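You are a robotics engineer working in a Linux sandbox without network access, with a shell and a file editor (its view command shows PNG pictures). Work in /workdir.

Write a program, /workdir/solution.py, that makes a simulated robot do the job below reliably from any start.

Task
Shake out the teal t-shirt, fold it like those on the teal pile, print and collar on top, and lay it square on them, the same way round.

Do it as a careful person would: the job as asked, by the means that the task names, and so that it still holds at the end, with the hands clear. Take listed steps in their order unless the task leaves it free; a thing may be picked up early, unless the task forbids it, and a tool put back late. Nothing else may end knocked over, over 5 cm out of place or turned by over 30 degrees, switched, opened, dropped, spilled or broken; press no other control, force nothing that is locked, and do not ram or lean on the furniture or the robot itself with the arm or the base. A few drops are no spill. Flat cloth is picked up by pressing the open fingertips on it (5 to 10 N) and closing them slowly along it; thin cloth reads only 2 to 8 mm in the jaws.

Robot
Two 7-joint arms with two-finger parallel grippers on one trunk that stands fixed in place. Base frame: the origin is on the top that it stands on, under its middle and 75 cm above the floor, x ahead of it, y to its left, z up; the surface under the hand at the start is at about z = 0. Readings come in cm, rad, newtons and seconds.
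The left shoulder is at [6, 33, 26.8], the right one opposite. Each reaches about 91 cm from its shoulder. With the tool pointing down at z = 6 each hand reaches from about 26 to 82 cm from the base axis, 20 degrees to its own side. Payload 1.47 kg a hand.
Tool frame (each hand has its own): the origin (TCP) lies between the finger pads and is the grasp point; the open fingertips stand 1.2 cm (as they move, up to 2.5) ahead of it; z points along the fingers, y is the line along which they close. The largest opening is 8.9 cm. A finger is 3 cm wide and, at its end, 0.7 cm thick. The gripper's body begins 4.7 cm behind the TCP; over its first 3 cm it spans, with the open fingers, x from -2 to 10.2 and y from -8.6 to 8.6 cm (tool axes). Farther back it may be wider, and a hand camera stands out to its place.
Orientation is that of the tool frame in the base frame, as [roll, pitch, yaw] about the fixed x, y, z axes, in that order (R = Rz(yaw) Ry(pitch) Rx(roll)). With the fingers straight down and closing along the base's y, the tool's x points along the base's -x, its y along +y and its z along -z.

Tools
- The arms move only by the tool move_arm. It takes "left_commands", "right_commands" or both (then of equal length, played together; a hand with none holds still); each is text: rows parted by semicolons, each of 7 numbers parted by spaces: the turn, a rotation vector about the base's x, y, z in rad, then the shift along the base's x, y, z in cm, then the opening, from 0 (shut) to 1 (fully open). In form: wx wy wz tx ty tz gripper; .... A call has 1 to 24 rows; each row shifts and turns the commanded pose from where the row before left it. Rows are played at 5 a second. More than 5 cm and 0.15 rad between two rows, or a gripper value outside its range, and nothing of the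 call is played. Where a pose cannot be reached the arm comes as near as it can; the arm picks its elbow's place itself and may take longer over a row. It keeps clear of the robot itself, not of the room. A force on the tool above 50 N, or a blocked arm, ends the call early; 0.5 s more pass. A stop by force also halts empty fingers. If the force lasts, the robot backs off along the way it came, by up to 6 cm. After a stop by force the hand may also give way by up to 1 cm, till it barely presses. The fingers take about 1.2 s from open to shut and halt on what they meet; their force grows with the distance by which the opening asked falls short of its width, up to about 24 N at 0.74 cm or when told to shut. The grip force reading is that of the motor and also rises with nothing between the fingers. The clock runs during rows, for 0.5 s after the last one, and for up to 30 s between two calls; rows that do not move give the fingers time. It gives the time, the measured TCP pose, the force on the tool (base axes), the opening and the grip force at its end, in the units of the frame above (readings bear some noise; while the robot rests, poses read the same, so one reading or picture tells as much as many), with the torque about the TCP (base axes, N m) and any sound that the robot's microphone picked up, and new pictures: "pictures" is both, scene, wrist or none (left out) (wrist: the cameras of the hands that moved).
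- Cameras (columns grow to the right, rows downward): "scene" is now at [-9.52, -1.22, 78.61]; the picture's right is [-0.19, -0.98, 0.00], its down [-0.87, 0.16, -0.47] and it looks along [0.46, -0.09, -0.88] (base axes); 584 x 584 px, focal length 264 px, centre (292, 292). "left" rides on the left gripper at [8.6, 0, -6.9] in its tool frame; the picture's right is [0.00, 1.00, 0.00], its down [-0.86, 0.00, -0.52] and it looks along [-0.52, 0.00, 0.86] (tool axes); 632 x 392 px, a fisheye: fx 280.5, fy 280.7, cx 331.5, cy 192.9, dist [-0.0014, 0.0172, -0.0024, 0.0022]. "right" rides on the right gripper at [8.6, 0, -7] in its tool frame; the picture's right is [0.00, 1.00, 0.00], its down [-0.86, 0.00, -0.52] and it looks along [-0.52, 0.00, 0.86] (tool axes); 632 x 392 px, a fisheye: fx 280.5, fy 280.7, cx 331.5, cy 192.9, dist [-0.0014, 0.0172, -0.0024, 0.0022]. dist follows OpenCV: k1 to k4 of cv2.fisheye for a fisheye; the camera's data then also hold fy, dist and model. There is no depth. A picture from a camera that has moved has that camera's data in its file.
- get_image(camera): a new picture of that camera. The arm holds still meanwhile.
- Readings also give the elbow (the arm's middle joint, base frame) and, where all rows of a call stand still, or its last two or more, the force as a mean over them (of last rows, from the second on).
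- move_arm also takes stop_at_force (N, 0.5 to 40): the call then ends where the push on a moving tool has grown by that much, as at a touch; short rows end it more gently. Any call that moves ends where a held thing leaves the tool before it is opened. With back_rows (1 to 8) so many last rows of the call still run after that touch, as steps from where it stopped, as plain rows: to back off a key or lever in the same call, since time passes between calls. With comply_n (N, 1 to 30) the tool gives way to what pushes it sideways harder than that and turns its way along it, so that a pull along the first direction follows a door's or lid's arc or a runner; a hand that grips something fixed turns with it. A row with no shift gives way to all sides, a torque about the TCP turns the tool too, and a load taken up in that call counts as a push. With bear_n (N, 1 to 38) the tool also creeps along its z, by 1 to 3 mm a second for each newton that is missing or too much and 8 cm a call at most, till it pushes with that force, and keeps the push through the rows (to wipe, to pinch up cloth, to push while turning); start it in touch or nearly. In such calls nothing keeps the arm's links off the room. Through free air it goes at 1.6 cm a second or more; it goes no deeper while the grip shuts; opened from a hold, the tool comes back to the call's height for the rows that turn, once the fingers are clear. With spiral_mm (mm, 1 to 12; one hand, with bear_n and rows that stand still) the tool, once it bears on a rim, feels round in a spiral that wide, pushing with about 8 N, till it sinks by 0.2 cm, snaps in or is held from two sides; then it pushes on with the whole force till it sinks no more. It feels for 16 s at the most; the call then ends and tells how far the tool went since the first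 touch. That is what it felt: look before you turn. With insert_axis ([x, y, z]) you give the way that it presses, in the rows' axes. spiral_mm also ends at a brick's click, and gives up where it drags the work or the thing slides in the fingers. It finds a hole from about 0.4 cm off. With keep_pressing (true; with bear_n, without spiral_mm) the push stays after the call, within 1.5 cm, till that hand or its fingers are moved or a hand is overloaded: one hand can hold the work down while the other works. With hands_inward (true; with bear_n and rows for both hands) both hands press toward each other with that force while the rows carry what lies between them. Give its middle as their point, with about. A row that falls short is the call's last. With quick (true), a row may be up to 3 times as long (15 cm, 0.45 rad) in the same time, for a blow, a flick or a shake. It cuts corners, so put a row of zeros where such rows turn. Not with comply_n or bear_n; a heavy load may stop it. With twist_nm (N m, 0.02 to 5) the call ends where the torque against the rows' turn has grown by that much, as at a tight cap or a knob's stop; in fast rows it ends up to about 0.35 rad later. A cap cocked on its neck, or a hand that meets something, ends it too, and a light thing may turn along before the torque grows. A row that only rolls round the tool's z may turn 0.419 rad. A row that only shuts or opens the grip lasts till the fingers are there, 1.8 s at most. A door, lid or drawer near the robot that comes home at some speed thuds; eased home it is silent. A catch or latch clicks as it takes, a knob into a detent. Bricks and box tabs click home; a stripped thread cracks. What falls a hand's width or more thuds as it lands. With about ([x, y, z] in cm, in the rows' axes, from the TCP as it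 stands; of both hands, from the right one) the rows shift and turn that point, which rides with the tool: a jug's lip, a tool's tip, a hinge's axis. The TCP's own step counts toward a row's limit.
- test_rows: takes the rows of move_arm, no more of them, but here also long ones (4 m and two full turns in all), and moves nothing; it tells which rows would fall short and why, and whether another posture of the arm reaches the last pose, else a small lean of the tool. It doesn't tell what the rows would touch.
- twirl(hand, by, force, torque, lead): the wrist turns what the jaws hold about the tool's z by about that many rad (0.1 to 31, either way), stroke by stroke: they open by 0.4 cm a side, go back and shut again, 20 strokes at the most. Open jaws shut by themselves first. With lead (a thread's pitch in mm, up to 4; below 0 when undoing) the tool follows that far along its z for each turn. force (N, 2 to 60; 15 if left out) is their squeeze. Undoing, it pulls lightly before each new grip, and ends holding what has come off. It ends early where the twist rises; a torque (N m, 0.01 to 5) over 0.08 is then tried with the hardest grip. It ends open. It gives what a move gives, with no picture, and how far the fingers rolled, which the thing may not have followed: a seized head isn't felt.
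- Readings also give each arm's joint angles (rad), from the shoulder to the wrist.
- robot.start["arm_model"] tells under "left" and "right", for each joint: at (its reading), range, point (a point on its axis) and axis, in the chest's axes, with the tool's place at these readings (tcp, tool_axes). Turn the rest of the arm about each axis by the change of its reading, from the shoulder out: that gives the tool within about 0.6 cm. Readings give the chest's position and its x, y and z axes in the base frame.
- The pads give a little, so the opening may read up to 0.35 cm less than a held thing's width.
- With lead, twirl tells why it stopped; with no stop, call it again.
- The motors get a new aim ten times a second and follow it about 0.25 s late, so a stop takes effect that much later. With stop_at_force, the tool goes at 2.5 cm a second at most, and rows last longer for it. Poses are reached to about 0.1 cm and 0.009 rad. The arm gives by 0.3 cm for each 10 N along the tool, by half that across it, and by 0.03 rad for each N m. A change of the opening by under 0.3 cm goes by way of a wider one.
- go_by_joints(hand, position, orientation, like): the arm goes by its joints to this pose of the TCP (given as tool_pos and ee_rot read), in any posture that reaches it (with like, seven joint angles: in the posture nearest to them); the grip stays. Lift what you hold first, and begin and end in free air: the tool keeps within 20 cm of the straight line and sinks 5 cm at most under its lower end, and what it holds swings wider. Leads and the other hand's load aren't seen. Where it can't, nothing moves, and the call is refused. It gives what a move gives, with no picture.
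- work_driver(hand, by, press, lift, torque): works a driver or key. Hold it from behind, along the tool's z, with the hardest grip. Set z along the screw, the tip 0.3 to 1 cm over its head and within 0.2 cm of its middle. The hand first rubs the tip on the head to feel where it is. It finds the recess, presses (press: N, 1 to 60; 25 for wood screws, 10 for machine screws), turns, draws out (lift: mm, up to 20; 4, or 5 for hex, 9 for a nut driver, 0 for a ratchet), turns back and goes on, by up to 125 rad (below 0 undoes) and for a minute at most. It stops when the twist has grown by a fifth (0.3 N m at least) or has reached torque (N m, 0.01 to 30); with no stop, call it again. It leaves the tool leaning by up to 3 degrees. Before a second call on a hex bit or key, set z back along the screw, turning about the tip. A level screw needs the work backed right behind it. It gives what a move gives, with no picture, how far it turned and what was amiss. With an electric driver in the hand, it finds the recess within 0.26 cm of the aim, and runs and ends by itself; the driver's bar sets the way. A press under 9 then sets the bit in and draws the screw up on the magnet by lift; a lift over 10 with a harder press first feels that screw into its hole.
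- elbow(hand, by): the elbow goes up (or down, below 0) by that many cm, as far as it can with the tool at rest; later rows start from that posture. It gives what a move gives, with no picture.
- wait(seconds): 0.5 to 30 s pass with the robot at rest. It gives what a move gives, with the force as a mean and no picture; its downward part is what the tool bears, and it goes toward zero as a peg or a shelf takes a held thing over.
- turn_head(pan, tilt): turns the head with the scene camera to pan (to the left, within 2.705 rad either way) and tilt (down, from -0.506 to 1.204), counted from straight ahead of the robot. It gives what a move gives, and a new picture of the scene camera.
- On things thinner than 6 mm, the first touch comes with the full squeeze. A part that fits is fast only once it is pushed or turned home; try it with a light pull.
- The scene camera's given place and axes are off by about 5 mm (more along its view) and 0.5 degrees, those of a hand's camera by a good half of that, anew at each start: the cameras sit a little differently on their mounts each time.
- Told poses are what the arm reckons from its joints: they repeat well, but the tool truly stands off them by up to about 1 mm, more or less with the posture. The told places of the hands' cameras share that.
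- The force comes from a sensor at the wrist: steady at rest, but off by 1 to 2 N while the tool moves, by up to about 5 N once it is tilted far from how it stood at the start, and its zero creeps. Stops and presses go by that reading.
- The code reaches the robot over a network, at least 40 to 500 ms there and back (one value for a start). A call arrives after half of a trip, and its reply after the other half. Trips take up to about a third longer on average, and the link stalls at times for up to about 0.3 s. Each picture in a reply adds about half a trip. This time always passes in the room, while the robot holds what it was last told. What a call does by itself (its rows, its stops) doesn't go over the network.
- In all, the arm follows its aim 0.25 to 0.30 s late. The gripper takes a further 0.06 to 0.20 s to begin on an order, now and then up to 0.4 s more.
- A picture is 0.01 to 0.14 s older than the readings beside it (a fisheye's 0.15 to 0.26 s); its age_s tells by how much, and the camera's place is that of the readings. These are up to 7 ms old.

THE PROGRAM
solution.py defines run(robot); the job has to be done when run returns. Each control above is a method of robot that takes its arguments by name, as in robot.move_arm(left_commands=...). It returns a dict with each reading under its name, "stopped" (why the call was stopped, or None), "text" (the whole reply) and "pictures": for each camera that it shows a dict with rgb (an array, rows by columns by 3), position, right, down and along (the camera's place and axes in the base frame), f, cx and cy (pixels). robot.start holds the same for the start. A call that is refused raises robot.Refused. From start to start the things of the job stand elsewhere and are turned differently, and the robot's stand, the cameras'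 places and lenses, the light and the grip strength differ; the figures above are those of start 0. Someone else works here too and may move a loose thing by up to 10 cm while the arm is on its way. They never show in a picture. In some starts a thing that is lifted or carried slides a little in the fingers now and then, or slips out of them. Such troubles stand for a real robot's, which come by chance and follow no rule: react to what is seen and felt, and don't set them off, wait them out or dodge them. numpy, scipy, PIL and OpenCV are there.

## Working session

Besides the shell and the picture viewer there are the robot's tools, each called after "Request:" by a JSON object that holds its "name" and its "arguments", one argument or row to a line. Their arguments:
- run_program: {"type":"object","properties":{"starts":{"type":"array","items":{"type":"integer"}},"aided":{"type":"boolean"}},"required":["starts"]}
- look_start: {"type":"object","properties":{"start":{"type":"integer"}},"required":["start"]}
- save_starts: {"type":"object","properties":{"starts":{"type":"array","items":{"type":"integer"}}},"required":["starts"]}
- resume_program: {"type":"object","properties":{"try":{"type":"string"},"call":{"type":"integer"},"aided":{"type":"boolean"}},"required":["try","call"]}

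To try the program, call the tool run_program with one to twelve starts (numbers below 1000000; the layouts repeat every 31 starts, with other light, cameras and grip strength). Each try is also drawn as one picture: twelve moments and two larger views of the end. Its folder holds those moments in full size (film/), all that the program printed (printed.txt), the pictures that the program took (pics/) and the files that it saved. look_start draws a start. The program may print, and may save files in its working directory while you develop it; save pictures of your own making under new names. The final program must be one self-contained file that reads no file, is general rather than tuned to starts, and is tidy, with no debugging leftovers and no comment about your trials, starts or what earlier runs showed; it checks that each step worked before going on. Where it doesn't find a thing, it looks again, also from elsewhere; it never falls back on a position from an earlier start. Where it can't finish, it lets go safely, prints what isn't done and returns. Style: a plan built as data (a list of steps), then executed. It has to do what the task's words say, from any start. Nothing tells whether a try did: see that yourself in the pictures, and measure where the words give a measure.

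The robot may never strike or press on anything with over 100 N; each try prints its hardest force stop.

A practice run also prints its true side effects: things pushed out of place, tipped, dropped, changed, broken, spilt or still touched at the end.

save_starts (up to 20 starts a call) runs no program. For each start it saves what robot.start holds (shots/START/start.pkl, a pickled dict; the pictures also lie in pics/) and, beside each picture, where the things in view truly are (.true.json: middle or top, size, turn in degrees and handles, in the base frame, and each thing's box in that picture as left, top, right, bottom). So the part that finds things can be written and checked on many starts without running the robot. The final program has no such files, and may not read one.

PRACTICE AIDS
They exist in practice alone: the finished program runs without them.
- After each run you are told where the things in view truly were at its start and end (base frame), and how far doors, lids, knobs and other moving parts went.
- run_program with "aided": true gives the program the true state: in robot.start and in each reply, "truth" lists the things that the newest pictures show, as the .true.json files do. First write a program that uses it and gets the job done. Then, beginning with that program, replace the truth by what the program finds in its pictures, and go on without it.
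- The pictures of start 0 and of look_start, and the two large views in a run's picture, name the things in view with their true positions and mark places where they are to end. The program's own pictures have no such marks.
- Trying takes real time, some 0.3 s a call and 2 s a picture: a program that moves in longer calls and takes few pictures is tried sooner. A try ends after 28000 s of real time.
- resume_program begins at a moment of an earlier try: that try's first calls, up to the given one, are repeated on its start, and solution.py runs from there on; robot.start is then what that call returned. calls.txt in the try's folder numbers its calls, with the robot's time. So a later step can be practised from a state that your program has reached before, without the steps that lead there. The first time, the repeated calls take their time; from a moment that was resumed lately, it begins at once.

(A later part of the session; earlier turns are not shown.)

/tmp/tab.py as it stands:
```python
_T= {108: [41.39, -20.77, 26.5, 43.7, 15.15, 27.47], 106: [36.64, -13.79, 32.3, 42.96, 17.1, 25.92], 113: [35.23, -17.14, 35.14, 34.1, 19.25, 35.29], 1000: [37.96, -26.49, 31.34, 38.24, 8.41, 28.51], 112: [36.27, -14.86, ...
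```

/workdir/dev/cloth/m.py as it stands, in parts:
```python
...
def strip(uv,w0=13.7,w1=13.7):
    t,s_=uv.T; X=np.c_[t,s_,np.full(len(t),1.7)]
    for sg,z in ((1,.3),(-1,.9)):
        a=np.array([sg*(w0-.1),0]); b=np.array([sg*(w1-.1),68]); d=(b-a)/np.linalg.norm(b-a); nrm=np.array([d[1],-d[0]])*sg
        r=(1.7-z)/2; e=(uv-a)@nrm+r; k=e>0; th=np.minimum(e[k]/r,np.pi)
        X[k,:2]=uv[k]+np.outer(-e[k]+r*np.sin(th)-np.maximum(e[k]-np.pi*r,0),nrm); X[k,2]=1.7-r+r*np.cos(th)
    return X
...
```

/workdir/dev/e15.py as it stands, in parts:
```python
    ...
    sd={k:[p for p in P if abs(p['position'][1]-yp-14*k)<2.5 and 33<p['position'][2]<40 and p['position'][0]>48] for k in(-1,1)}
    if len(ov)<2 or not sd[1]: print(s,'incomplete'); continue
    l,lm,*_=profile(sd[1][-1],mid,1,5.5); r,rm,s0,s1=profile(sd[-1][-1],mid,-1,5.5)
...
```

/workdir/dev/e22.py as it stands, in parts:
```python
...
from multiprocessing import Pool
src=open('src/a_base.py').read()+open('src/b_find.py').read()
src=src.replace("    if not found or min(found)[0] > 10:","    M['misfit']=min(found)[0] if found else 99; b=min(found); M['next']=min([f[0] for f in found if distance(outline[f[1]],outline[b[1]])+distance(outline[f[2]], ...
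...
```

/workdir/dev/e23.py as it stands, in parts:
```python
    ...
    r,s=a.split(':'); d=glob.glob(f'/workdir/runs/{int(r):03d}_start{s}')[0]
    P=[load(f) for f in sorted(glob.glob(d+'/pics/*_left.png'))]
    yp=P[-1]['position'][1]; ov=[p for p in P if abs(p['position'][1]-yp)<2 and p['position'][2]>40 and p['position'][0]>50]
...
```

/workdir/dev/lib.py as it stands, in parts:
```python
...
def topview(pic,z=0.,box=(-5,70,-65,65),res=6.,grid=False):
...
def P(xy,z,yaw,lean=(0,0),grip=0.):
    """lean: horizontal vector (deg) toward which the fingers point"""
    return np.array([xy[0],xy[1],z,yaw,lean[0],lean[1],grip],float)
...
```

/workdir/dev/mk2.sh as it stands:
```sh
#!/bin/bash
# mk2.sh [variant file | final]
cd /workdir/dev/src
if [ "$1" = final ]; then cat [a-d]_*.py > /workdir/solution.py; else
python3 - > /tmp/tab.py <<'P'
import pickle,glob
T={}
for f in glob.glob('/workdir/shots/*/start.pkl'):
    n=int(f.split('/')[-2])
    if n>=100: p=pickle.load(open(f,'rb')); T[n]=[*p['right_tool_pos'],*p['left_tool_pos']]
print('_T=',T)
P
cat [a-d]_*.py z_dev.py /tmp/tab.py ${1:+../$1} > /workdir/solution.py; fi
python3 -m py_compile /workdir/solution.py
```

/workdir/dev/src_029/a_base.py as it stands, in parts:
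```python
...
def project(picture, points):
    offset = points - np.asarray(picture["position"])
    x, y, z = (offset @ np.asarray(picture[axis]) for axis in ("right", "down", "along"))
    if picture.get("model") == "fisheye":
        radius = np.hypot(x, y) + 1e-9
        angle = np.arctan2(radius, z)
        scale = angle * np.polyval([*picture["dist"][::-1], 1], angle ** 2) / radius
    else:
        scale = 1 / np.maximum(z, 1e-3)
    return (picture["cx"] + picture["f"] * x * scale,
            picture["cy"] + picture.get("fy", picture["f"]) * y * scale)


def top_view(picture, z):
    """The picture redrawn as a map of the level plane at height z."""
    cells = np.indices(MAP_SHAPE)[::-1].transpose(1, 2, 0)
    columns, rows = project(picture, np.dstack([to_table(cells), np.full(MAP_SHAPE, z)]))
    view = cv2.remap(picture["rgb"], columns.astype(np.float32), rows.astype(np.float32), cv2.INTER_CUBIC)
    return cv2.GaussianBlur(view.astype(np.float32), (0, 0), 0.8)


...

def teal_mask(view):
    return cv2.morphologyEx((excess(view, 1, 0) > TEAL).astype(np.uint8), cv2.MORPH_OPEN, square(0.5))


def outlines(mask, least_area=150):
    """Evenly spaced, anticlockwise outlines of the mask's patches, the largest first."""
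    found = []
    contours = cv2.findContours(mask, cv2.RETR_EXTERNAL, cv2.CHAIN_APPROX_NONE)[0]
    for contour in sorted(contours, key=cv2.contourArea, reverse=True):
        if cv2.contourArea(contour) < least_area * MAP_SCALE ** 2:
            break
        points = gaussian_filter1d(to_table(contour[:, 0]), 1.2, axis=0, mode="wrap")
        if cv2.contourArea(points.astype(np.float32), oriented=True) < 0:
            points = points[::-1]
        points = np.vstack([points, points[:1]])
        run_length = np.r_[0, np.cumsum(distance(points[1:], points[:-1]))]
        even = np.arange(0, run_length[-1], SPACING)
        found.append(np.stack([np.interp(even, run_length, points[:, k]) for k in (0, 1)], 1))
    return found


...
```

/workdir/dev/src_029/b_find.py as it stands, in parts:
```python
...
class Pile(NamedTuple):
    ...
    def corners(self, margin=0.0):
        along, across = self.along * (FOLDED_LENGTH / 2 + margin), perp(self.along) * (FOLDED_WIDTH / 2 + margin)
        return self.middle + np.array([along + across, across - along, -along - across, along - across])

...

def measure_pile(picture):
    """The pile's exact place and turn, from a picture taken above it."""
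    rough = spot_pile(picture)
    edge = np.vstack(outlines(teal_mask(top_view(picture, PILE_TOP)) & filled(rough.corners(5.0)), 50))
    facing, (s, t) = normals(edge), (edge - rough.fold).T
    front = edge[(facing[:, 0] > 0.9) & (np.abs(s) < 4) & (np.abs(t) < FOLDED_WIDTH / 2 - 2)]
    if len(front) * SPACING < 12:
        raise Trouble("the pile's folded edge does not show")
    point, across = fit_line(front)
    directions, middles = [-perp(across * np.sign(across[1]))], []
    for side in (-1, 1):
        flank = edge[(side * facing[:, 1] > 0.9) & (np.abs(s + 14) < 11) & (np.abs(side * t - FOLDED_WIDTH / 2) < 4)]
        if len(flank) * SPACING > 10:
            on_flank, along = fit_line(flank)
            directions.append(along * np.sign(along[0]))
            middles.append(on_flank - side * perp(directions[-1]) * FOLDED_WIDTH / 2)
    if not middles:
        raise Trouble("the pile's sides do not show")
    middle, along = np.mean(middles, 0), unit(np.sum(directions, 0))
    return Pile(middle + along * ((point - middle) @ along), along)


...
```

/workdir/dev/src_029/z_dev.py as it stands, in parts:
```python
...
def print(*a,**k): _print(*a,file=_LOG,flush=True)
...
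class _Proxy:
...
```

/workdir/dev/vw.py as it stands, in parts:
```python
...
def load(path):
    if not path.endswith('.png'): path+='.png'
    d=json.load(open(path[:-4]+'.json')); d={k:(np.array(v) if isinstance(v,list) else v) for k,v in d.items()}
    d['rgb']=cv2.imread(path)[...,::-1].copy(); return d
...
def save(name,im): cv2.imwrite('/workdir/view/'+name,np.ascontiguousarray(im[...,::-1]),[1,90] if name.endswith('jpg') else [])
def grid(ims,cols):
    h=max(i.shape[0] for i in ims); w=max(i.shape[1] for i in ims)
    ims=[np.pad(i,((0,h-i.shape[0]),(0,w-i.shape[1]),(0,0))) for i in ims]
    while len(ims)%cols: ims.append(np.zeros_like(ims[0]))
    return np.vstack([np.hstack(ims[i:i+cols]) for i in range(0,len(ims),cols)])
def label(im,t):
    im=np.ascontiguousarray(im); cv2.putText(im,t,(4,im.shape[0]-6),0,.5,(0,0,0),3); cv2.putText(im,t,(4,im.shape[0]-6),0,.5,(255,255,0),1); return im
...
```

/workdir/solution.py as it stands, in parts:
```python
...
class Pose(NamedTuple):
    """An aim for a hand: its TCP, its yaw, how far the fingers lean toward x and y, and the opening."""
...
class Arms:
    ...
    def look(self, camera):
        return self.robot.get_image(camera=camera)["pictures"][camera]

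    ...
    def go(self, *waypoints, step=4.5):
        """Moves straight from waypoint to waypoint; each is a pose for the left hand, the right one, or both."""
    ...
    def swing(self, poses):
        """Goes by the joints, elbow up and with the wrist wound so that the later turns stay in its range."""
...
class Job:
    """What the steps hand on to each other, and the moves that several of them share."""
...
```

Request:
{"name": "run_program", "arguments": {
  "starts": [224,225,226,227,228,229,230,231,232,233,234,235]
}}

```text
start 224: the program ran to its end; ended at 119 s after 56 calls; force stops 0; side effects: none; picture: runs/029_start224/film.png
truly, at the start (base frame, cm): teal t-shirt middle [31.8, -11.7, 2.1], its own corners (two of the hem, then the upper outer ends) [[24.7, -7.6, 0.2], [38.5, 10.8, 0.2], [51.1, -26.4, 1.8], [16.8, -1.5, 0.3]], the middle of its top edge [26.3, -32.7, 0.2], 40% lying open; folded teal t-shirt middle [36.7, 36.4, 2.9], turned 91.0 degrees; folded teal t-shirt middle [34.9, 35.9, 0.9], turned 89.0 degrees
truly, at the end (base frame, cm): teal t-shirt middle [38.1, 36.6, 5.3], its own corners (two of the hem, then the upper outer ends) [[22.9, 30.4, 4.1], [26.1, 40.6, 6.5], [29.1, 38.2, 4.7], [29.0, 41.0, 6.2]], the middle of its top edge [20.3, 36.1, 4.1], 27% lying open; folded teal t-shirt middle [36.7, 36.6, 2.9], turned 91.0 degrees; folded teal t-shirt middle [35.0, 36.1, 0.9], turned 88.0 degrees
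The shirt lies folded on the pile.

start 225: the program ran to its end; ended at 143 s after 57 calls; force stops 0; side effects: none; picture: runs/029_start225/film.png
truly, at the start (base frame, cm): teal t-shirt middle [32.7, -13.0, 2.1], its own corners (two of the hem, then the upper outer ends) [[25.5, -8.9, 0.2], [39.2, 9.7, 0.2], [52.2, -27.4, 1.8], [17.6, -2.9, 0.3]], the middle of its top edge [27.5, -34.0, 0.2], 40% lying open; circuit card middle [26.9, -61.5, 4.0], turned 90.0 degrees; folded teal t-shirt middle [36.7, 31.4, 2.9], turned 91.0 degrees; microphone capsule middle [19.8, -61.5, 3.4], turned 90.0 degrees; folded teal t-shirt middle [34.9, 30.9, 0.9], turned 89.0 degrees
truly, at the end (base frame, cm): teal t-shirt middle [38.3, 31.6, 5.3], its own corners (two of the hem, then the upper outer ends) [[23.0, 19.2, 4.1], [23.1, 35.9, 5.1], [31.1, 31.9, 4.5], [29.9, 38.4, 5.5]], the middle of its top edge [20.6, 32.0, 4.1], 27% lying open; folded teal t-shirt middle [36.7, 31.5, 2.9], turned 91.0 degrees; folded teal t-shirt middle [35.0, 31.0, 0.9], turned 88.0 degrees
The shirt lies folded on the pile.

start 226: the program ran to its end; ended at 120 s after 52 calls; force stops 0; side effects: none; picture: runs/029_start226/film.png
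truly, at the start (base frame, cm): teal t-shirt middle [30.5, -14.4, 2.1], its own corners (two of the hem, then the upper outer ends) [[22.6, -12.2, 0.2], [31.5, 9.1, 0.2], [52.8, -24.0, 1.8], [13.4, -8.1, 0.3]], the middle of its top edge [30.3, -36.1, 0.2], 40% lying open; folded teal t-shirt middle [36.7, 31.4, 2.9], turned 91.0 degrees; folded teal t-shirt middle [34.9, 30.9, 0.9], turned 89.0 degrees; circuit card middle [26.9, -61.5, 4.0], turned 90.0 degrees
truly, at the end (base frame, cm): teal t-shirt middle [38.0, 32.1, 5.3], its own corners (two of the hem, then the upper outer ends) [[23.8, 25.5, 4.1], [24.3, 37.8, 6.0], [29.7, 32.0, 4.4], [29.0, 39.4, 6.9]], the middle of its top edge [19.8, 31.8, 4.1], 28% lying open; folded teal t-shirt middle [36.7, 31.5, 2.9], turned 91.0 degrees; folded teal t-shirt middle [35.0, 31.0, 0.9], turned 89.0 degrees
The shirt lies folded on the pile.

start 227: the program ran to its end; ended at 123 s after 50 calls; force stops 0; side effects: none; picture: runs/029_start227/film.png
truly, at the start (base frame, cm): teal t-shirt middle [29.6, -4.5, 2.1], its own corners (two of the hem, then the upper outer ends) [[22.8, 0.1, 0.2], [37.8, 17.5, 0.2], [47.9, -20.4, 1.8], [15.3, 6.7, 0.3]], the middle of its top edge [22.8, -25.1, 0.2], 40% lying open; folded teal t-shirt middle [36.7, 41.4, 2.9], turned 91.0 degrees; folded teal t-shirt middle [34.9, 40.9, 0.9], turned 89.0 degrees
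truly, at the end (base frame, cm): teal t-shirt middle [39.0, 41.1, 5.2], its own corners (two of the hem, then the upper outer ends) [[23.8, 34.4, 4.1], [23.7, 46.4, 4.8], [31.2, 41.0, 4.4], [29.9, 47.2, 6.5]], the middle of its top edge [21.4, 40.6, 4.1], 27% lying open; folded teal t-shirt middle [36.7, 41.4, 2.9], turned 91.0 degrees; folded teal t-shirt middle [34.9, 40.9, 0.9], turned 89.0 degrees
The shirt lies folded on the pile.

start 228: the program ran to its end; ended at 137 s after 57 calls; force stops 0; side effects: none; picture: runs/029_start228/film.png
truly, at the start (base frame, cm): teal t-shirt middle [30.6, -11.5, 2.1], its own corners (two of the hem, then the upper outer ends) [[23.2, -7.8, 0.2], [35.8, 11.5, 0.2], [50.9, -24.8, 1.8], [14.9, -2.3, 0.3]], the middle of its top edge [26.6, -32.7, 0.2], 41% lying open; folded teal t-shirt middle [36.7, 31.4, 2.9], turned 91.0 degrees; folded teal t-shirt middle [34.9, 30.9, 0.9], turned 89.0 degrees; circuit card middle [26.9, -61.5, 4.0], turned 90.0 degrees
truly, at the end (base frame, cm): teal t-shirt middle [38.3, 31.9, 5.2], its own corners (two of the hem, then the upper outer ends) [[23.9, 23.5, 4.1], [24.1, 39.1, 4.2], [30.3, 30.0, 4.4], [28.2, 37.3, 6.1]], the middle of its top edge [20.3, 33.2, 4.1], 28% lying open; folded teal t-shirt middle [36.7, 31.2, 2.9], turned 92.0 degrees; folded teal t-shirt middle [35.0, 30.7, 0.9], turned 89.0 degrees
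The shirt lies folded on the pile.

start 229: the program ran to its end; ended at 116 s after 49 calls; force stops 0; side effects: none; picture: runs/029_start229/film.png
truly, at the start (base frame, cm): teal t-shirt middle [27.6, -1.9, 2.1], its own corners (two of the hem, then the upper outer ends) [[20.0, 1.2, 0.2], [31.2, 21.4, 0.2], [48.7, -13.8, 1.8], [11.4, 6.2, 0.3]], the middle of its top edge [25.0, -23.4, 0.2], 40% lying open; folded teal t-shirt middle [36.7, 41.4, 2.9], turned 91.0 degrees; folded teal t-shirt middle [34.9, 40.9, 0.9], turned 89.0 degrees; circuit card middle [26.9, -51.5, 4.0], turned 90.0 degrees
truly, at the end (base frame, cm): teal t-shirt middle [38.4, 42.0, 5.2], its own corners (two of the hem, then the upper outer ends) [[23.9, 38.0, 4.5], [23.0, 47.0, 4.5], [30.1, 40.9, 4.4], [30.0, 48.2, 6.5]], the middle of its top edge [21.0, 42.4, 4.1], 27% lying open; folded teal t-shirt middle [36.7, 41.4, 2.9], turned 91.0 degrees; folded teal t-shirt middle [34.9, 40.9, 0.9], turned 89.0 degrees
The shirt lies folded on the pile.

start 230: the program ran to its end; ended at 115 s after 50 calls; force stops 0; side effects: none; picture: runs/029_start230/film.png
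truly, at the start (base frame, cm): teal t-shirt middle [34.0, -0.6, 2.1], its own corners (two of the hem, then the upper outer ends) [[26.4, 2.7, 0.2], [38.3, 22.5, 0.2], [54.7, -13.2, 1.8], [18.0, 8.0, 0.3]], the middle of its top edge [30.7, -22.0, 0.2], 40% lying open; folded teal t-shirt middle [36.7, 41.4, 2.9], turned 91.0 degrees; folded teal t-shirt middle [34.9, 40.9, 0.9], turned 89.0 degrees
truly, at the end (base frame, cm): teal t-shirt middle [38.0, 42.1, 5.3], its own corners (two of the hem, then the upper outer ends) [[24.9, 36.3, 4.1], [23.9, 49.2, 4.1], [30.2, 45.2, 5.0], [29.6, 47.7, 6.0]], the middle of its top edge [19.3, 42.1, 4.1], 28% lying open; folded teal t-shirt middle [36.7, 41.4, 2.9], turned 91.0 degrees; folded teal t-shirt middle [34.9, 40.9, 0.9], turned 89.0 degrees
The shirt lies folded on the pile.

start 231: the program ran to its end; ended at 106 s after 50 calls; force stops 0; side effects: none; picture: runs/029_start231/film.png
truly, at the start (base frame, cm): teal t-shirt middle [29.4, -1.7, 2.1], its own corners (two of the hem, then the upper outer ends) [[21.9, 1.7, 0.2], [33.9, 21.4, 0.2], [50.0, -14.5, 1.8], [13.5, 7.1, 0.3]], the middle of its top edge [25.9, -23.1, 0.2], 40% lying open; folded teal t-shirt middle [36.7, 41.4, 2.9], turned 91.0 degrees; folded teal t-shirt middle [34.9, 40.9, 0.9], turned 89.0 degrees; circuit card middle [26.9, -51.5, 4.0], turned 90.0 degrees
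truly, at the end (base frame, cm): teal t-shirt middle [38.1, 42.0, 5.2], its own corners (two of the hem, then the upper outer ends) [[23.6, 34.9, 4.1], [22.9, 48.8, 4.7], [30.7, 41.1, 4.6], [28.0, 47.6, 6.4]], the middle of its top edge [20.4, 41.6, 4.1], 27% lying open; folded teal t-shirt middle [36.7, 41.4, 2.9], turned 91.0 degrees; folded teal t-shirt middle [34.9, 40.9, 0.9], turned 89.0 degrees
The shirt lies folded on the pile.

start 232: the program ran to its end; ended at 107 s after 50 calls; force stops 0; side effects: none; picture: runs/029_start232/film.png
truly, at the start (base frame, cm): teal t-shirt middle [28.6, -2.1, 2.1], its own corners (two of the hem, then the upper outer ends) [[20.9, 0.9, 0.2], [31.8, 21.2, 0.2], [49.9, -13.7, 1.8], [12.2, 5.7, 0.3]], the middle of its top edge [26.4, -23.7, 0.2], 40% lying open; folded teal t-shirt middle [36.7, 41.4, 2.9], turned 91.0 degrees; folded teal t-shirt middle [34.9, 40.9, 0.9], turned 89.0 degrees
truly, at the end (base frame, cm): teal t-shirt middle [38.9, 42.2, 5.2], its own corners (two of the hem, then the upper outer ends) [[24.5, 35.7, 5.1], [23.9, 47.7, 4.8], [30.4, 40.4, 4.3], [30.1, 49.0, 5.7]], the middle of its top edge [21.1, 41.6, 4.1], 27% lying open; folded teal t-shirt middle [36.7, 41.4, 2.9], turned 91.0 degrees; folded teal t-shirt middle [34.9, 40.9, 0.9], turned 89.0 degrees
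The shirt lies folded on the pile.

start 233: the program ran to its end; ended at 108 s after 50 calls; force stops 0; side effects: none; picture: runs/029_start233/film.png
truly, at the start (base frame, cm): teal t-shirt middle [31.8, -4.8, 2.1], its own corners (two of the hem, then the upper outer ends) [[23.9, -2.4, 0.2], [33.1, 18.7, 0.2], [54.0, -14.6, 1.8], [14.8, 1.7, 0.3]], the middle of its top edge [31.3, -26.4, 0.2], 40% lying open; folded teal t-shirt middle [36.7, 41.4, 2.9], turned 91.0 degrees; folded teal t-shirt middle [34.9, 40.9, 0.9], turned 89.0 degrees
truly, at the end (base frame, cm): teal t-shirt middle [38.6, 41.4, 5.5], its own corners (two of the hem, then the upper outer ends) [[24.6, 37.0, 5.1], [25.3, 46.8, 4.9], [30.1, 40.1, 4.4], [28.4, 46.2, 6.4]], the middle of its top edge [21.3, 40.8, 4.1], 27% lying open; folded teal t-shirt middle [36.7, 41.4, 2.9], turned 91.0 degrees; folded teal t-shirt middle [34.9, 40.9, 0.9], turned 89.0 degrees
The shirt lies folded on the pile.

start 234: the program ran to its end; ended at 127 s after 49 calls; force stops 0; side effects: none; picture: runs/029_start234/film.png
truly, at the start (base frame, cm): teal t-shirt middle [29.7, -3.2, 2.1], its own corners (two of the hem, then the upper outer ends) [[22.0, -0.2, 0.2], [33.0, 20.1, 0.2], [51.0, -14.9, 1.8], [13.3, 4.7, 0.3]], the middle of its top edge [27.4, -24.7, 0.2], 40% lying open; folded teal t-shirt middle [36.7, 41.4, 2.9], turned 91.0 degrees; folded teal t-shirt middle [34.9, 40.9, 0.9], turned 89.0 degrees
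truly, at the end (base frame, cm): teal t-shirt middle [37.9, 41.6, 5.4], its own corners (two of the hem, then the upper outer ends) [[24.5, 36.1, 4.6], [24.3, 44.8, 4.5], [28.6, 41.0, 5.6], [29.4, 48.4, 6.0]], the middle of its top edge [20.1, 40.1, 4.1], 27% lying open; folded teal t-shirt middle [36.7, 41.4, 2.9], turned 91.0 degrees; folded teal t-shirt middle [34.9, 40.9, 0.9], turned 89.0 degrees
The shirt lies folded on the pile.

start 235: the program ran to its end; ended at 104 s after 49 calls; force stops 0; side effects: none; picture: runs/029_start235/film.png
truly, at the start (base frame, cm): teal t-shirt middle [28.8, -7.4, 2.1], its own corners (two of the hem, then the upper outer ends) [[21.5, -3.5, 0.2], [34.9, 15.4, 0.2], [48.5, -21.5, 1.8], [13.5, 2.4, 0.3]], the middle of its top edge [23.9, -28.5, 0.2], 40% lying open; folded teal t-shirt middle [36.7, 36.4, 2.9], turned 91.0 degrees; folded teal t-shirt middle [34.9, 35.9, 0.9], turned 89.0 degrees
truly, at the end (base frame, cm): teal t-shirt middle [38.5, 37.5, 5.3], its own corners (two of the hem, then the upper outer ends) [[24.0, 27.8, 4.4], [23.3, 42.1, 4.6], [30.3, 38.2, 4.9], [28.9, 43.7, 6.2]], the middle of its top edge [20.7, 37.4, 4.1], 27% lying open; folded teal t-shirt middle [36.7, 36.4, 2.9], turned 91.0 degrees; folded teal t-shirt middle [34.9, 35.9, 0.9], turned 89.0 degrees
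The shirt lies folded on the pile.
```

```bash
cd /workdir/dev; cat > e24.py <<'P'
"""final build: the pile before and after, from the same camera pose"""
import sys,glob,numpy as np
from vw import load,topview,label,grid,save,cv2
G={}; exec(open('src/a_base.py').read()+open('src/b_find.py').read(),G)
np.set_printoptions(precision=1,suppress=True,linewidth=220)
ims=[]
for d in sorted(glob.glob(f'/workdir/runs/{int(sys.argv[1]):03d}_start*')):
    n=d.split('start')[1]; P=[load(f) for f in sorted(glob.glob(d+'/pics/*_left.png'))]
    y=P[-1]['position'][1]; ov=[p for p in P if abs(p['position'][1]-y)<3 and p['position'][2]>40 and p['position'][0]>50]
    if len(ov)<3: print(n,'incomplete'); continue
    pile=G['measure_pile'](ov[0]); al=pile.along; ac=G['perp'](al)
    def st(p,z):
        o=G['outlines'](G['teal_mask'](G['top_view'](p,z))&G['filled'](pile.corners(10)))[0]-pile.middle
        return o@al,o@ac
    s0,t0=st(ov[0],3.4); s1,t1=st(ov[1],4.9); s,t=st(ov[-1],4.9); se,_=st(ov[-1],4.2)
    print(n,'tucks',{3:0}.get(len(ov),'1-2'),'| pile W %.1f L %.1f | shirt W %.1f L %.1f | over: left %.1f right %.1f (before tuck %.1f %.1f) fold %.1f collar %.1f'%(
      np.ptp(t0),np.ptp(s0),np.ptp(t),s.max()-se.min(),t.max()-t0.max(),t0.min()-t.min(),t1.max()-t0.max(),t0.min()-t1.min(),s.max()-s0.max(),s0.min()-se.min()),
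      '|',open(d+'/printed.txt').read().strip().replace('\n',' / ')[:120])
    k=11.; box=(14,60,y-20,y+20); g=topview(ov[-1],4.9,box=box,res=k).astype(float)
    im=np.ascontiguousarray(np.clip(g*135/np.median(g[200:380,150:300,1]),0,255).astype(np.uint8))
    o=pile.middle+s0[:,None]*al+t0[:,None]*ac
    cv2.polylines(im,[np.c_[(y+20-o[:,1])*k,(60-o[:,0])*k].astype(np.int32)],True,(255,0,0),1)
    ims.append(label(im,n))
save('v.jpg',grid(ims,4))
P
python3 e24.py 29; cmp <(cat src/[a-d]_*.py) ../solution.py && echo "solution.py is the final build"
```

```text
224 tucks 1-2 | pile W 28.0 L 35.1 | shirt W 29.2 L 36.4 | over: left 0.9 right 0.4 (before tuck 1.0 1.3) fold 0.4 collar 1.0 | The shirt lies folded on the pile.
225 tucks 1-2 | pile W 27.5 L 34.4 | shirt W 28.8 L 35.9 | over: left -0.2 right 1.5 (before tuck -0.4 2.4) fold 0.5 collar 1.0 | The shirt lies folded on the pile.
226 tucks 1-2 | pile W 27.9 L 34.8 | shirt W 30.1 L 37.5 | over: left 1.2 right 1.0 (before tuck 0.9 1.2) fold 0.4 collar 2.3 | The shirt lies folded on the pile.
227 tucks 0 | pile W 27.9 L 34.9 | shirt W 28.3 L 36.6 | over: left -0.3 right 0.7 (before tuck -0.3 0.7) fold 1.2 collar 0.5 | The shirt lies folded on the pile.
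228 tucks 1-2 | pile W 27.8 L 34.9 | shirt W 28.8 L 36.8 | over: left 0.8 right 0.3 (before tuck 1.7 0.1) fold 0.6 collar 1.3 | The shirt lies folded on the pile.
229 tucks 0 | pile W 27.6 L 34.6 | shirt W 28.4 L 35.8 | over: left 1.1 right -0.3 (before tuck 1.1 -0.3) fold 0.2 collar 1.0 | The shirt lies folded on the pile.
230 tucks 0 | pile W 27.4 L 34.4 | shirt W 27.9 L 36.9 | over: left 0.8 right -0.3 (before tuck 0.8 -0.2) fold 0.1 collar 2.3 | The shirt lies folded on the pile.
231 tucks 0 | pile W 27.3 L 34.4 | shirt W 28.5 L 36.6 | over: left 0.6 right 0.6 (before tuck 0.6 0.6) fold 0.4 collar 1.8 | The shirt lies folded on the pile.
232 tucks 0 | pile W 28.0 L 34.9 | shirt W 28.6 L 37.1 | over: left 0.4 right 0.2 (before tuck 0.4 0.1) fold 1.2 collar 1.0 | The shirt lies folded on the pile.
233 tucks 0 | pile W 27.9 L 34.9 | shirt W 28.2 L 36.1 | over: left 0.6 right -0.3 (before tuck 0.6 -0.3) fold 0.8 collar 0.4 | The shirt lies folded on the pile.
234 tucks 0 | pile W 27.3 L 34.4 | shirt W 27.3 L 37.2 | over: left -0.5 right 0.5 (before tuck -0.5 0.5) fold 0.4 collar 2.4 | The shirt lies folded on the pile.
235 tucks 0 | pile W 27.7 L 34.6 | shirt W 28.8 L 36.3 | over: left 0.5 right 0.6 (before tuck 0.5 0.6) fold 0.7 collar 1.0 | The shirt lies folded on the pile.
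solution.py is the final build
```

View /workdir/view/v.jpg

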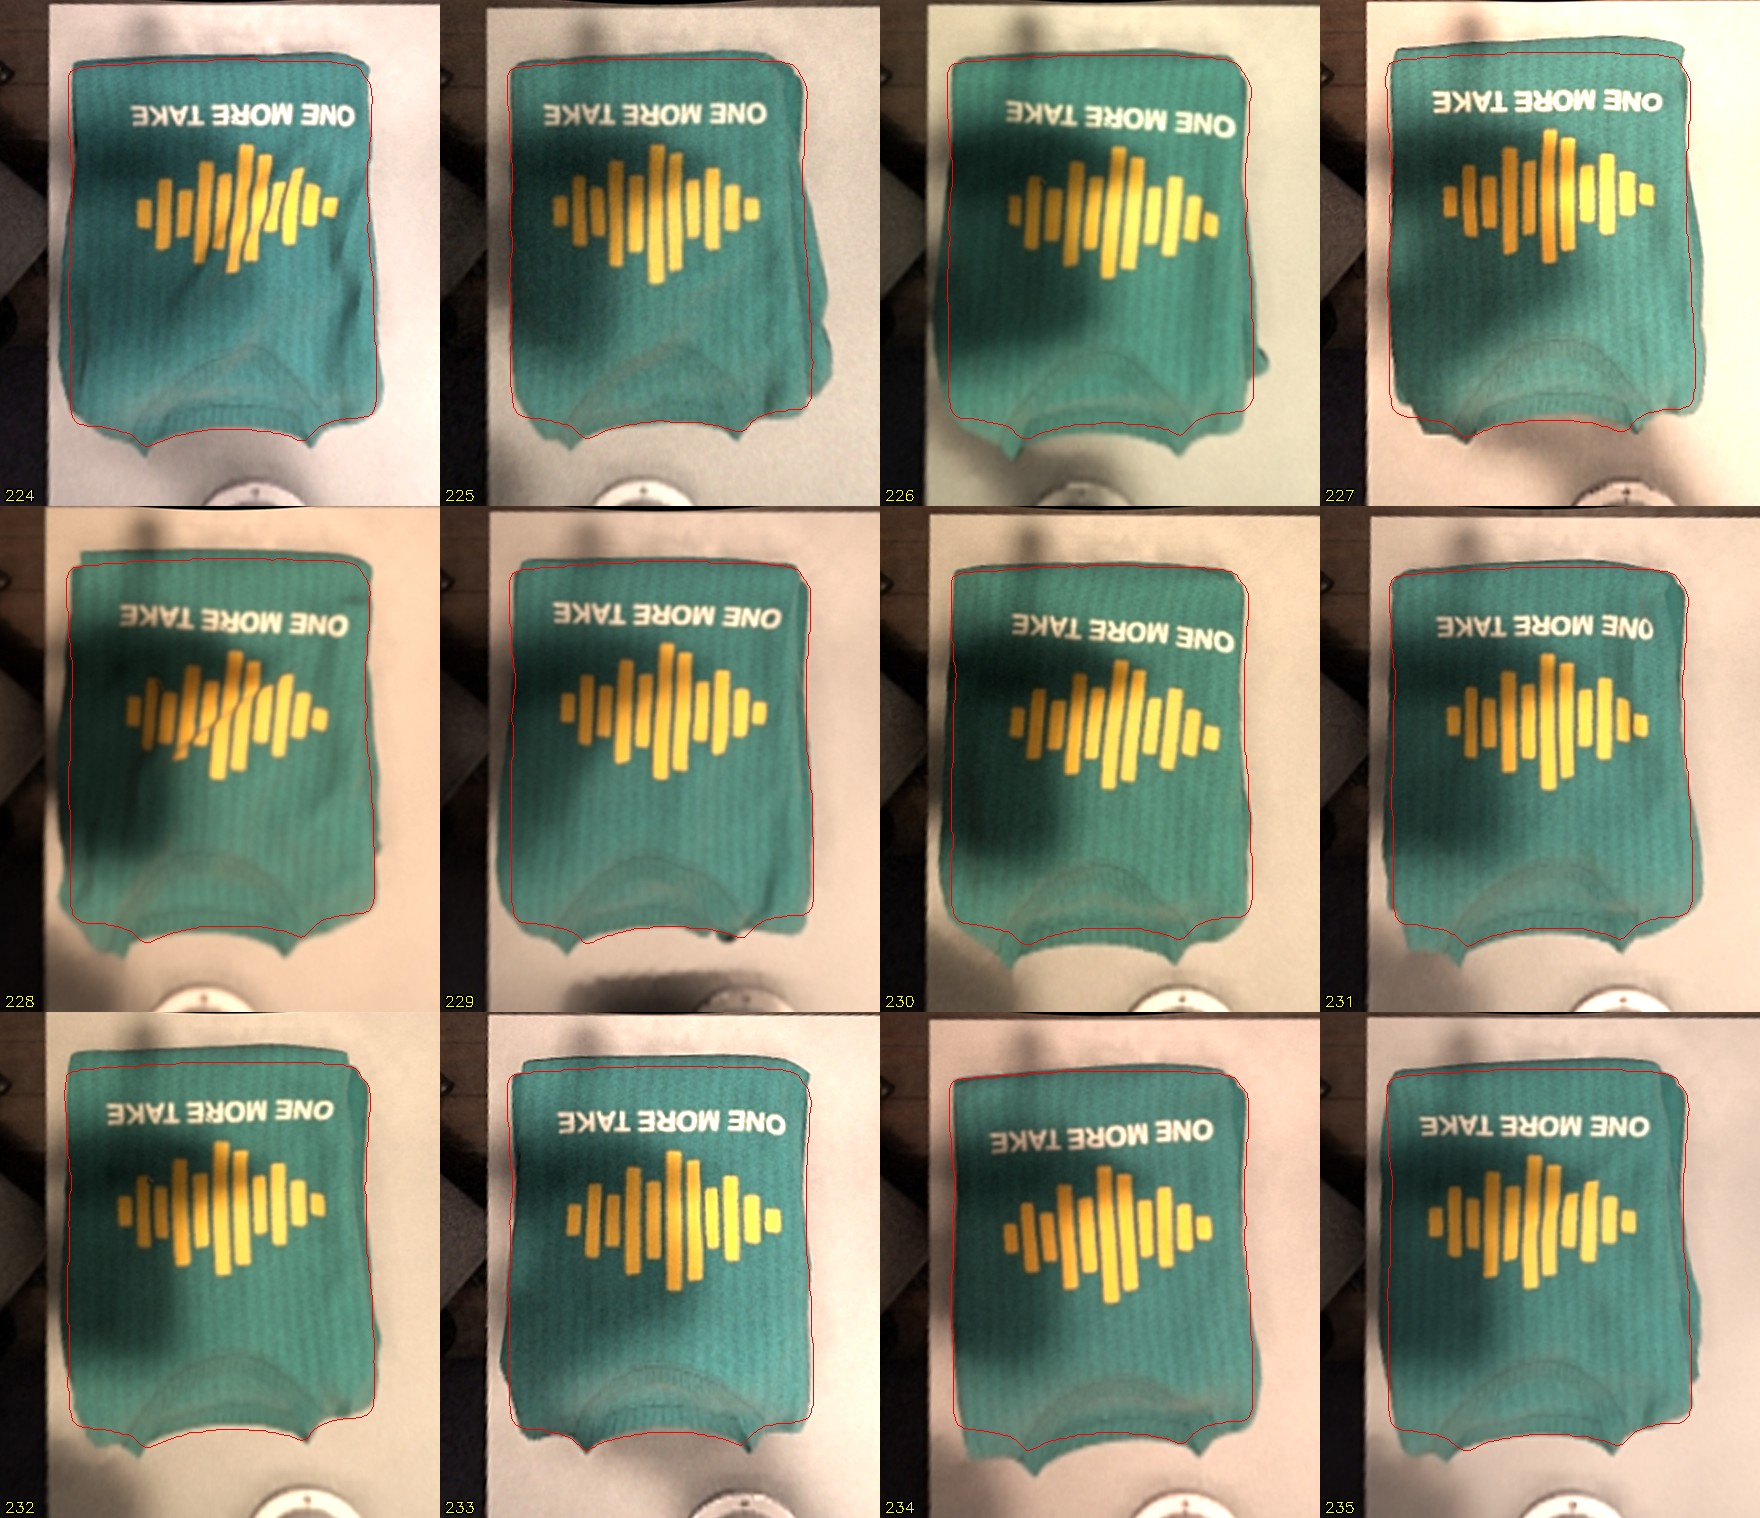

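```bash
cd /workdir; cp solution.py dev/final_029.py; cat > dev/r2.py <<'P'
def run(robot):
    p=_Proxy(robot); job=Job(p); a=job.arms
    if abs(a.aim['right'].yaw)<20:
        a.swing({'left':Pose(45,50,40,120),'right':Pose(40,-5,26,90)})
    yp=41.4
    for x in (19,30,54):
        try: a.go({'right':Pose(x,yp-(18 if x<50 else 24),20,90,0,15,1)})
        except Trouble as t: print(t)
        a.look('right')
P
dev/mk2.sh r2.py; tail -3 runs/029_start234/calls.txt; tail -2 runs/029_start230/calls.txt; head -3 runs/029_start234/calls.txt; python3 -c "
import json,glob
for t in json.load(open(sorted(glob.glob('shots/119/pics/*scene.true.json'))[0])):
    if 'folded' in str(t): print(t)"
```

```text
47 124.4 s get_image
48 126.1 s move_arm
49 126.6 s get_image
49 114.9 s move_arm
50 115.1 s get_image
1 0.3 s get_image
2 3.6 s go_by_joints
3 9.5 s go_by_joints
```

Request:
{"name": "resume_program", "arguments": {
  "try": "029_start234",
  "call": 1
}}

```text
start 234: the program ran to its end; ended at 19 s after 8 calls; force stops 0; side effects: none; picture: runs/030_start234/film.png
truly, at the start (base frame, cm): teal t-shirt middle [29.7, -3.2, 2.1], its own corners (two of the hem, then the upper outer ends) [[22.0, -0.2, 0.2], [33.0, 20.1, 0.2], [51.0, -14.9, 1.8], [13.3, 4.7, 0.3]], the middle of its top edge [27.4, -24.7, 0.2], 40% lying open; folded teal t-shirt middle [36.7, 41.4, 2.9], turned 91.0 degrees; folded teal t-shirt middle [34.9, 40.9, 0.9], turned 89.0 degrees
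truly, at the end (base frame, cm): teal t-shirt middle [29.7, -3.2, 2.1], its own corners (two of the hem, then the upper outer ends) [[22.0, -0.2, 0.2], [33.0, 20.1, 0.2], [51.0, -14.9, 1.8], [13.3, 4.7, 0.3]], the middle of its top edge [27.4, -24.7, 0.2], 40% lying open; folded teal t-shirt middle [36.7, 41.4, 2.9], turned 91.0 degrees; folded teal t-shirt middle [34.9, 40.9, 0.9], turned 89.0 degrees
```

Request:
{"name": "resume_program", "arguments": {
  "try": "029_start234",
  "call": 49
}}

```text
start 234: the program ran to its end; ended at 137 s after 6 calls; force stops 0; side effects: none; picture: runs/031_start234/film.png
truly, at the start (base frame, cm): teal t-shirt middle [29.7, -3.2, 2.1], its own corners (two of the hem, then the upper outer ends) [[22.0, -0.2, 0.2], [33.0, 20.1, 0.2], [51.0, -14.9, 1.8], [13.3, 4.7, 0.3]], the middle of its top edge [27.4, -24.7, 0.2], 40% lying open; folded teal t-shirt middle [36.7, 41.4, 2.9], turned 91.0 degrees; folded teal t-shirt middle [34.9, 40.9, 0.9], turned 89.0 degrees
truly, at the end (base frame, cm): teal t-shirt middle [37.9, 41.6, 5.4], its own corners (two of the hem, then the upper outer ends) [[24.5, 36.1, 4.6], [24.3, 44.8, 4.5], [28.6, 41.0, 5.6], [29.4, 48.4, 6.0]], the middle of its top edge [20.1, 40.1, 4.1], 27% lying open; folded teal t-shirt middle [36.7, 41.4, 2.9], turned 91.0 degrees; folded teal t-shirt middle [34.9, 40.9, 0.9], turned 89.0 degrees
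```

Request:
{"name": "resume_program", "arguments": {
  "try": "029_start230",
  "call": 50
}}

```text
start 230: the program ran to its end; ended at 122 s after 6 calls; force stops 0; side effects: none; picture: runs/032_start230/film.png
truly, at the start (base frame, cm): teal t-shirt middle [34.0, -0.6, 2.1], its own corners (two of the hem, then the upper outer ends) [[26.4, 2.7, 0.2], [38.3, 22.5, 0.2], [54.7, -13.2, 1.8], [18.0, 8.0, 0.3]], the middle of its top edge [30.7, -22.0, 0.2], 40% lying open; folded teal t-shirt middle [36.7, 41.4, 2.9], turned 91.0 degrees; folded teal t-shirt middle [34.9, 40.9, 0.9], turned 89.0 degrees
truly, at the end (base frame, cm): teal t-shirt middle [38.0, 42.1, 5.3], its own corners (two of the hem, then the upper outer ends) [[24.9, 36.3, 4.1], [23.9, 49.2, 4.1], [30.2, 45.2, 5.0], [29.6, 47.7, 6.0]], the middle of its top edge [19.3, 42.1, 4.1], 28% lying open; folded teal t-shirt middle [36.7, 41.4, 2.9], turned 91.0 degrees; folded teal t-shirt middle [34.9, 40.9, 0.9], turned 89.0 degrees
```

```bash
cd /workdir; cp dev/final_029.py solution.py; cd dev; cat > e25.py <<'P'
import glob,numpy as np
from vw import load,topview,label,grid,save,cv2
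G={}; exec(open('src/a_base.py').read()+open('src/b_find.py').read(),G)
ims=[]
for d in ('030_start234','031_start234','032_start230'):
    P=[load(f) for f in sorted(glob.glob(f'/workdir/runs/{d}/pics/*_right.png'))][-3:]
    for p,box in ((P[0],(13,29,24,60)),(P[2],(46,62,24,60))):
        k=22.; g=topview(p,3.4,box=box,res=k).astype(float)
        m=(g[...,1]-g[...,0])/(g[...,1]+g[...,0]+12)>.06; m=cv2.morphologyEx(m.astype(np.uint8),cv2.MORPH_OPEN,np.ones((5,5)))
        rows=np.flatnonzero(m.any(1)); print(d,'camera',p['position'].round(1),'teal x from %.1f to %.1f'%(box[1]-rows[-1]/k,box[1]-rows[0]/k))
        im=np.ascontiguousarray(np.clip(g*135/np.median(g[m>0][:,1]),0,255).astype(np.uint8))
        for x in range(box[0]+1,box[1]):
            r=int((box[1]-x)*k); cv2.line(im,(0,r),(im.shape[1] if x in(18,55) else 14,r),(255,0,0),1); cv2.putText(im,str(x),(16,r+4),0,.4,(200,0,0),1)
        ims.append(label(im,'      '+d))
save('v.jpg',grid(ims,2))
P
python3 e25.py; grep -h -i "could\|short" ../runs/03[012]*/log.txt
```

```text
030_start234 camera [20.5 11.3 25. ] teal x from 13.8 to 29.0
030_start234 camera [53.9  7.2 24.4] teal x from 46.0 to 55.0
031_start234 camera [19.1 13.2 24.4] teal x from 13.2 to 29.0
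031_start234 camera [54.   7.2 24.3] teal x from 46.0 to 55.4
032_start230 camera [19.  13.2 24.4] teal x from 13.9 to 29.0
032_start230 camera [54.   7.2 24.4] teal x from 46.0 to 55.4
```

View /workdir/view/v.jpg

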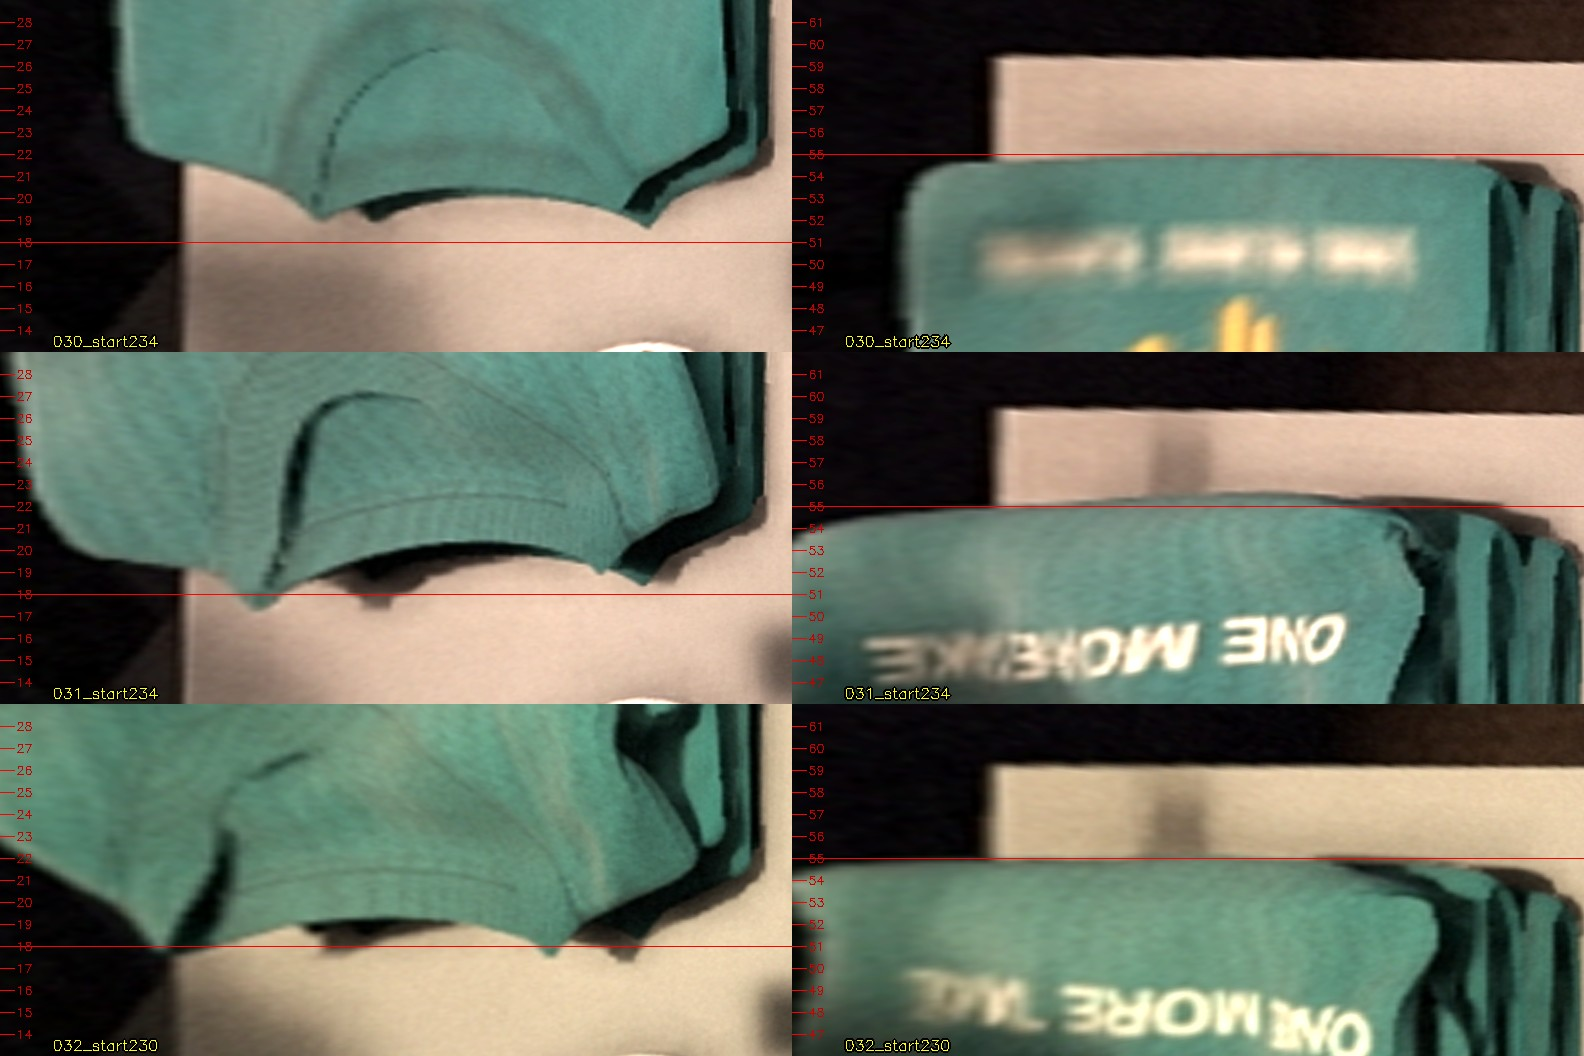

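```bash
cd /workdir/dev; cat > e26.py <<'P'
import sys,glob,numpy as np
from vw import *
rows=[[],[]]
for a in sys.argv[1:]:
    r,s=a.split(':'); d=glob.glob(f'/workdir/runs/{int(r):03d}_start{s}')[0]
    P=[load(f) for f in sorted(glob.glob(d+'/pics/*_left.png'))]
    yp=P[-1]['position'][1]; ov=[p for p in P if abs(p['position'][1]-yp)<3 and p['position'][2]>40 and p['position'][0]>50]
    for row,p,t in zip(rows,(ov[1],ov[-1]),('before','after')):
        g=topview(p,4.9,box=(14,60,yp-20,yp+20),res=10.).astype(float); row.append(label(np.clip(g*135/np.median(g[180:340,130:270,1]),0,255).astype(np.uint8),a+' '+t))
save('v.jpg',grid(rows[0]+rows[1],len(rows[0])))
P
python3 e26.py 29:224 29:225 29:226 29:228
```

```text
(no output)
```

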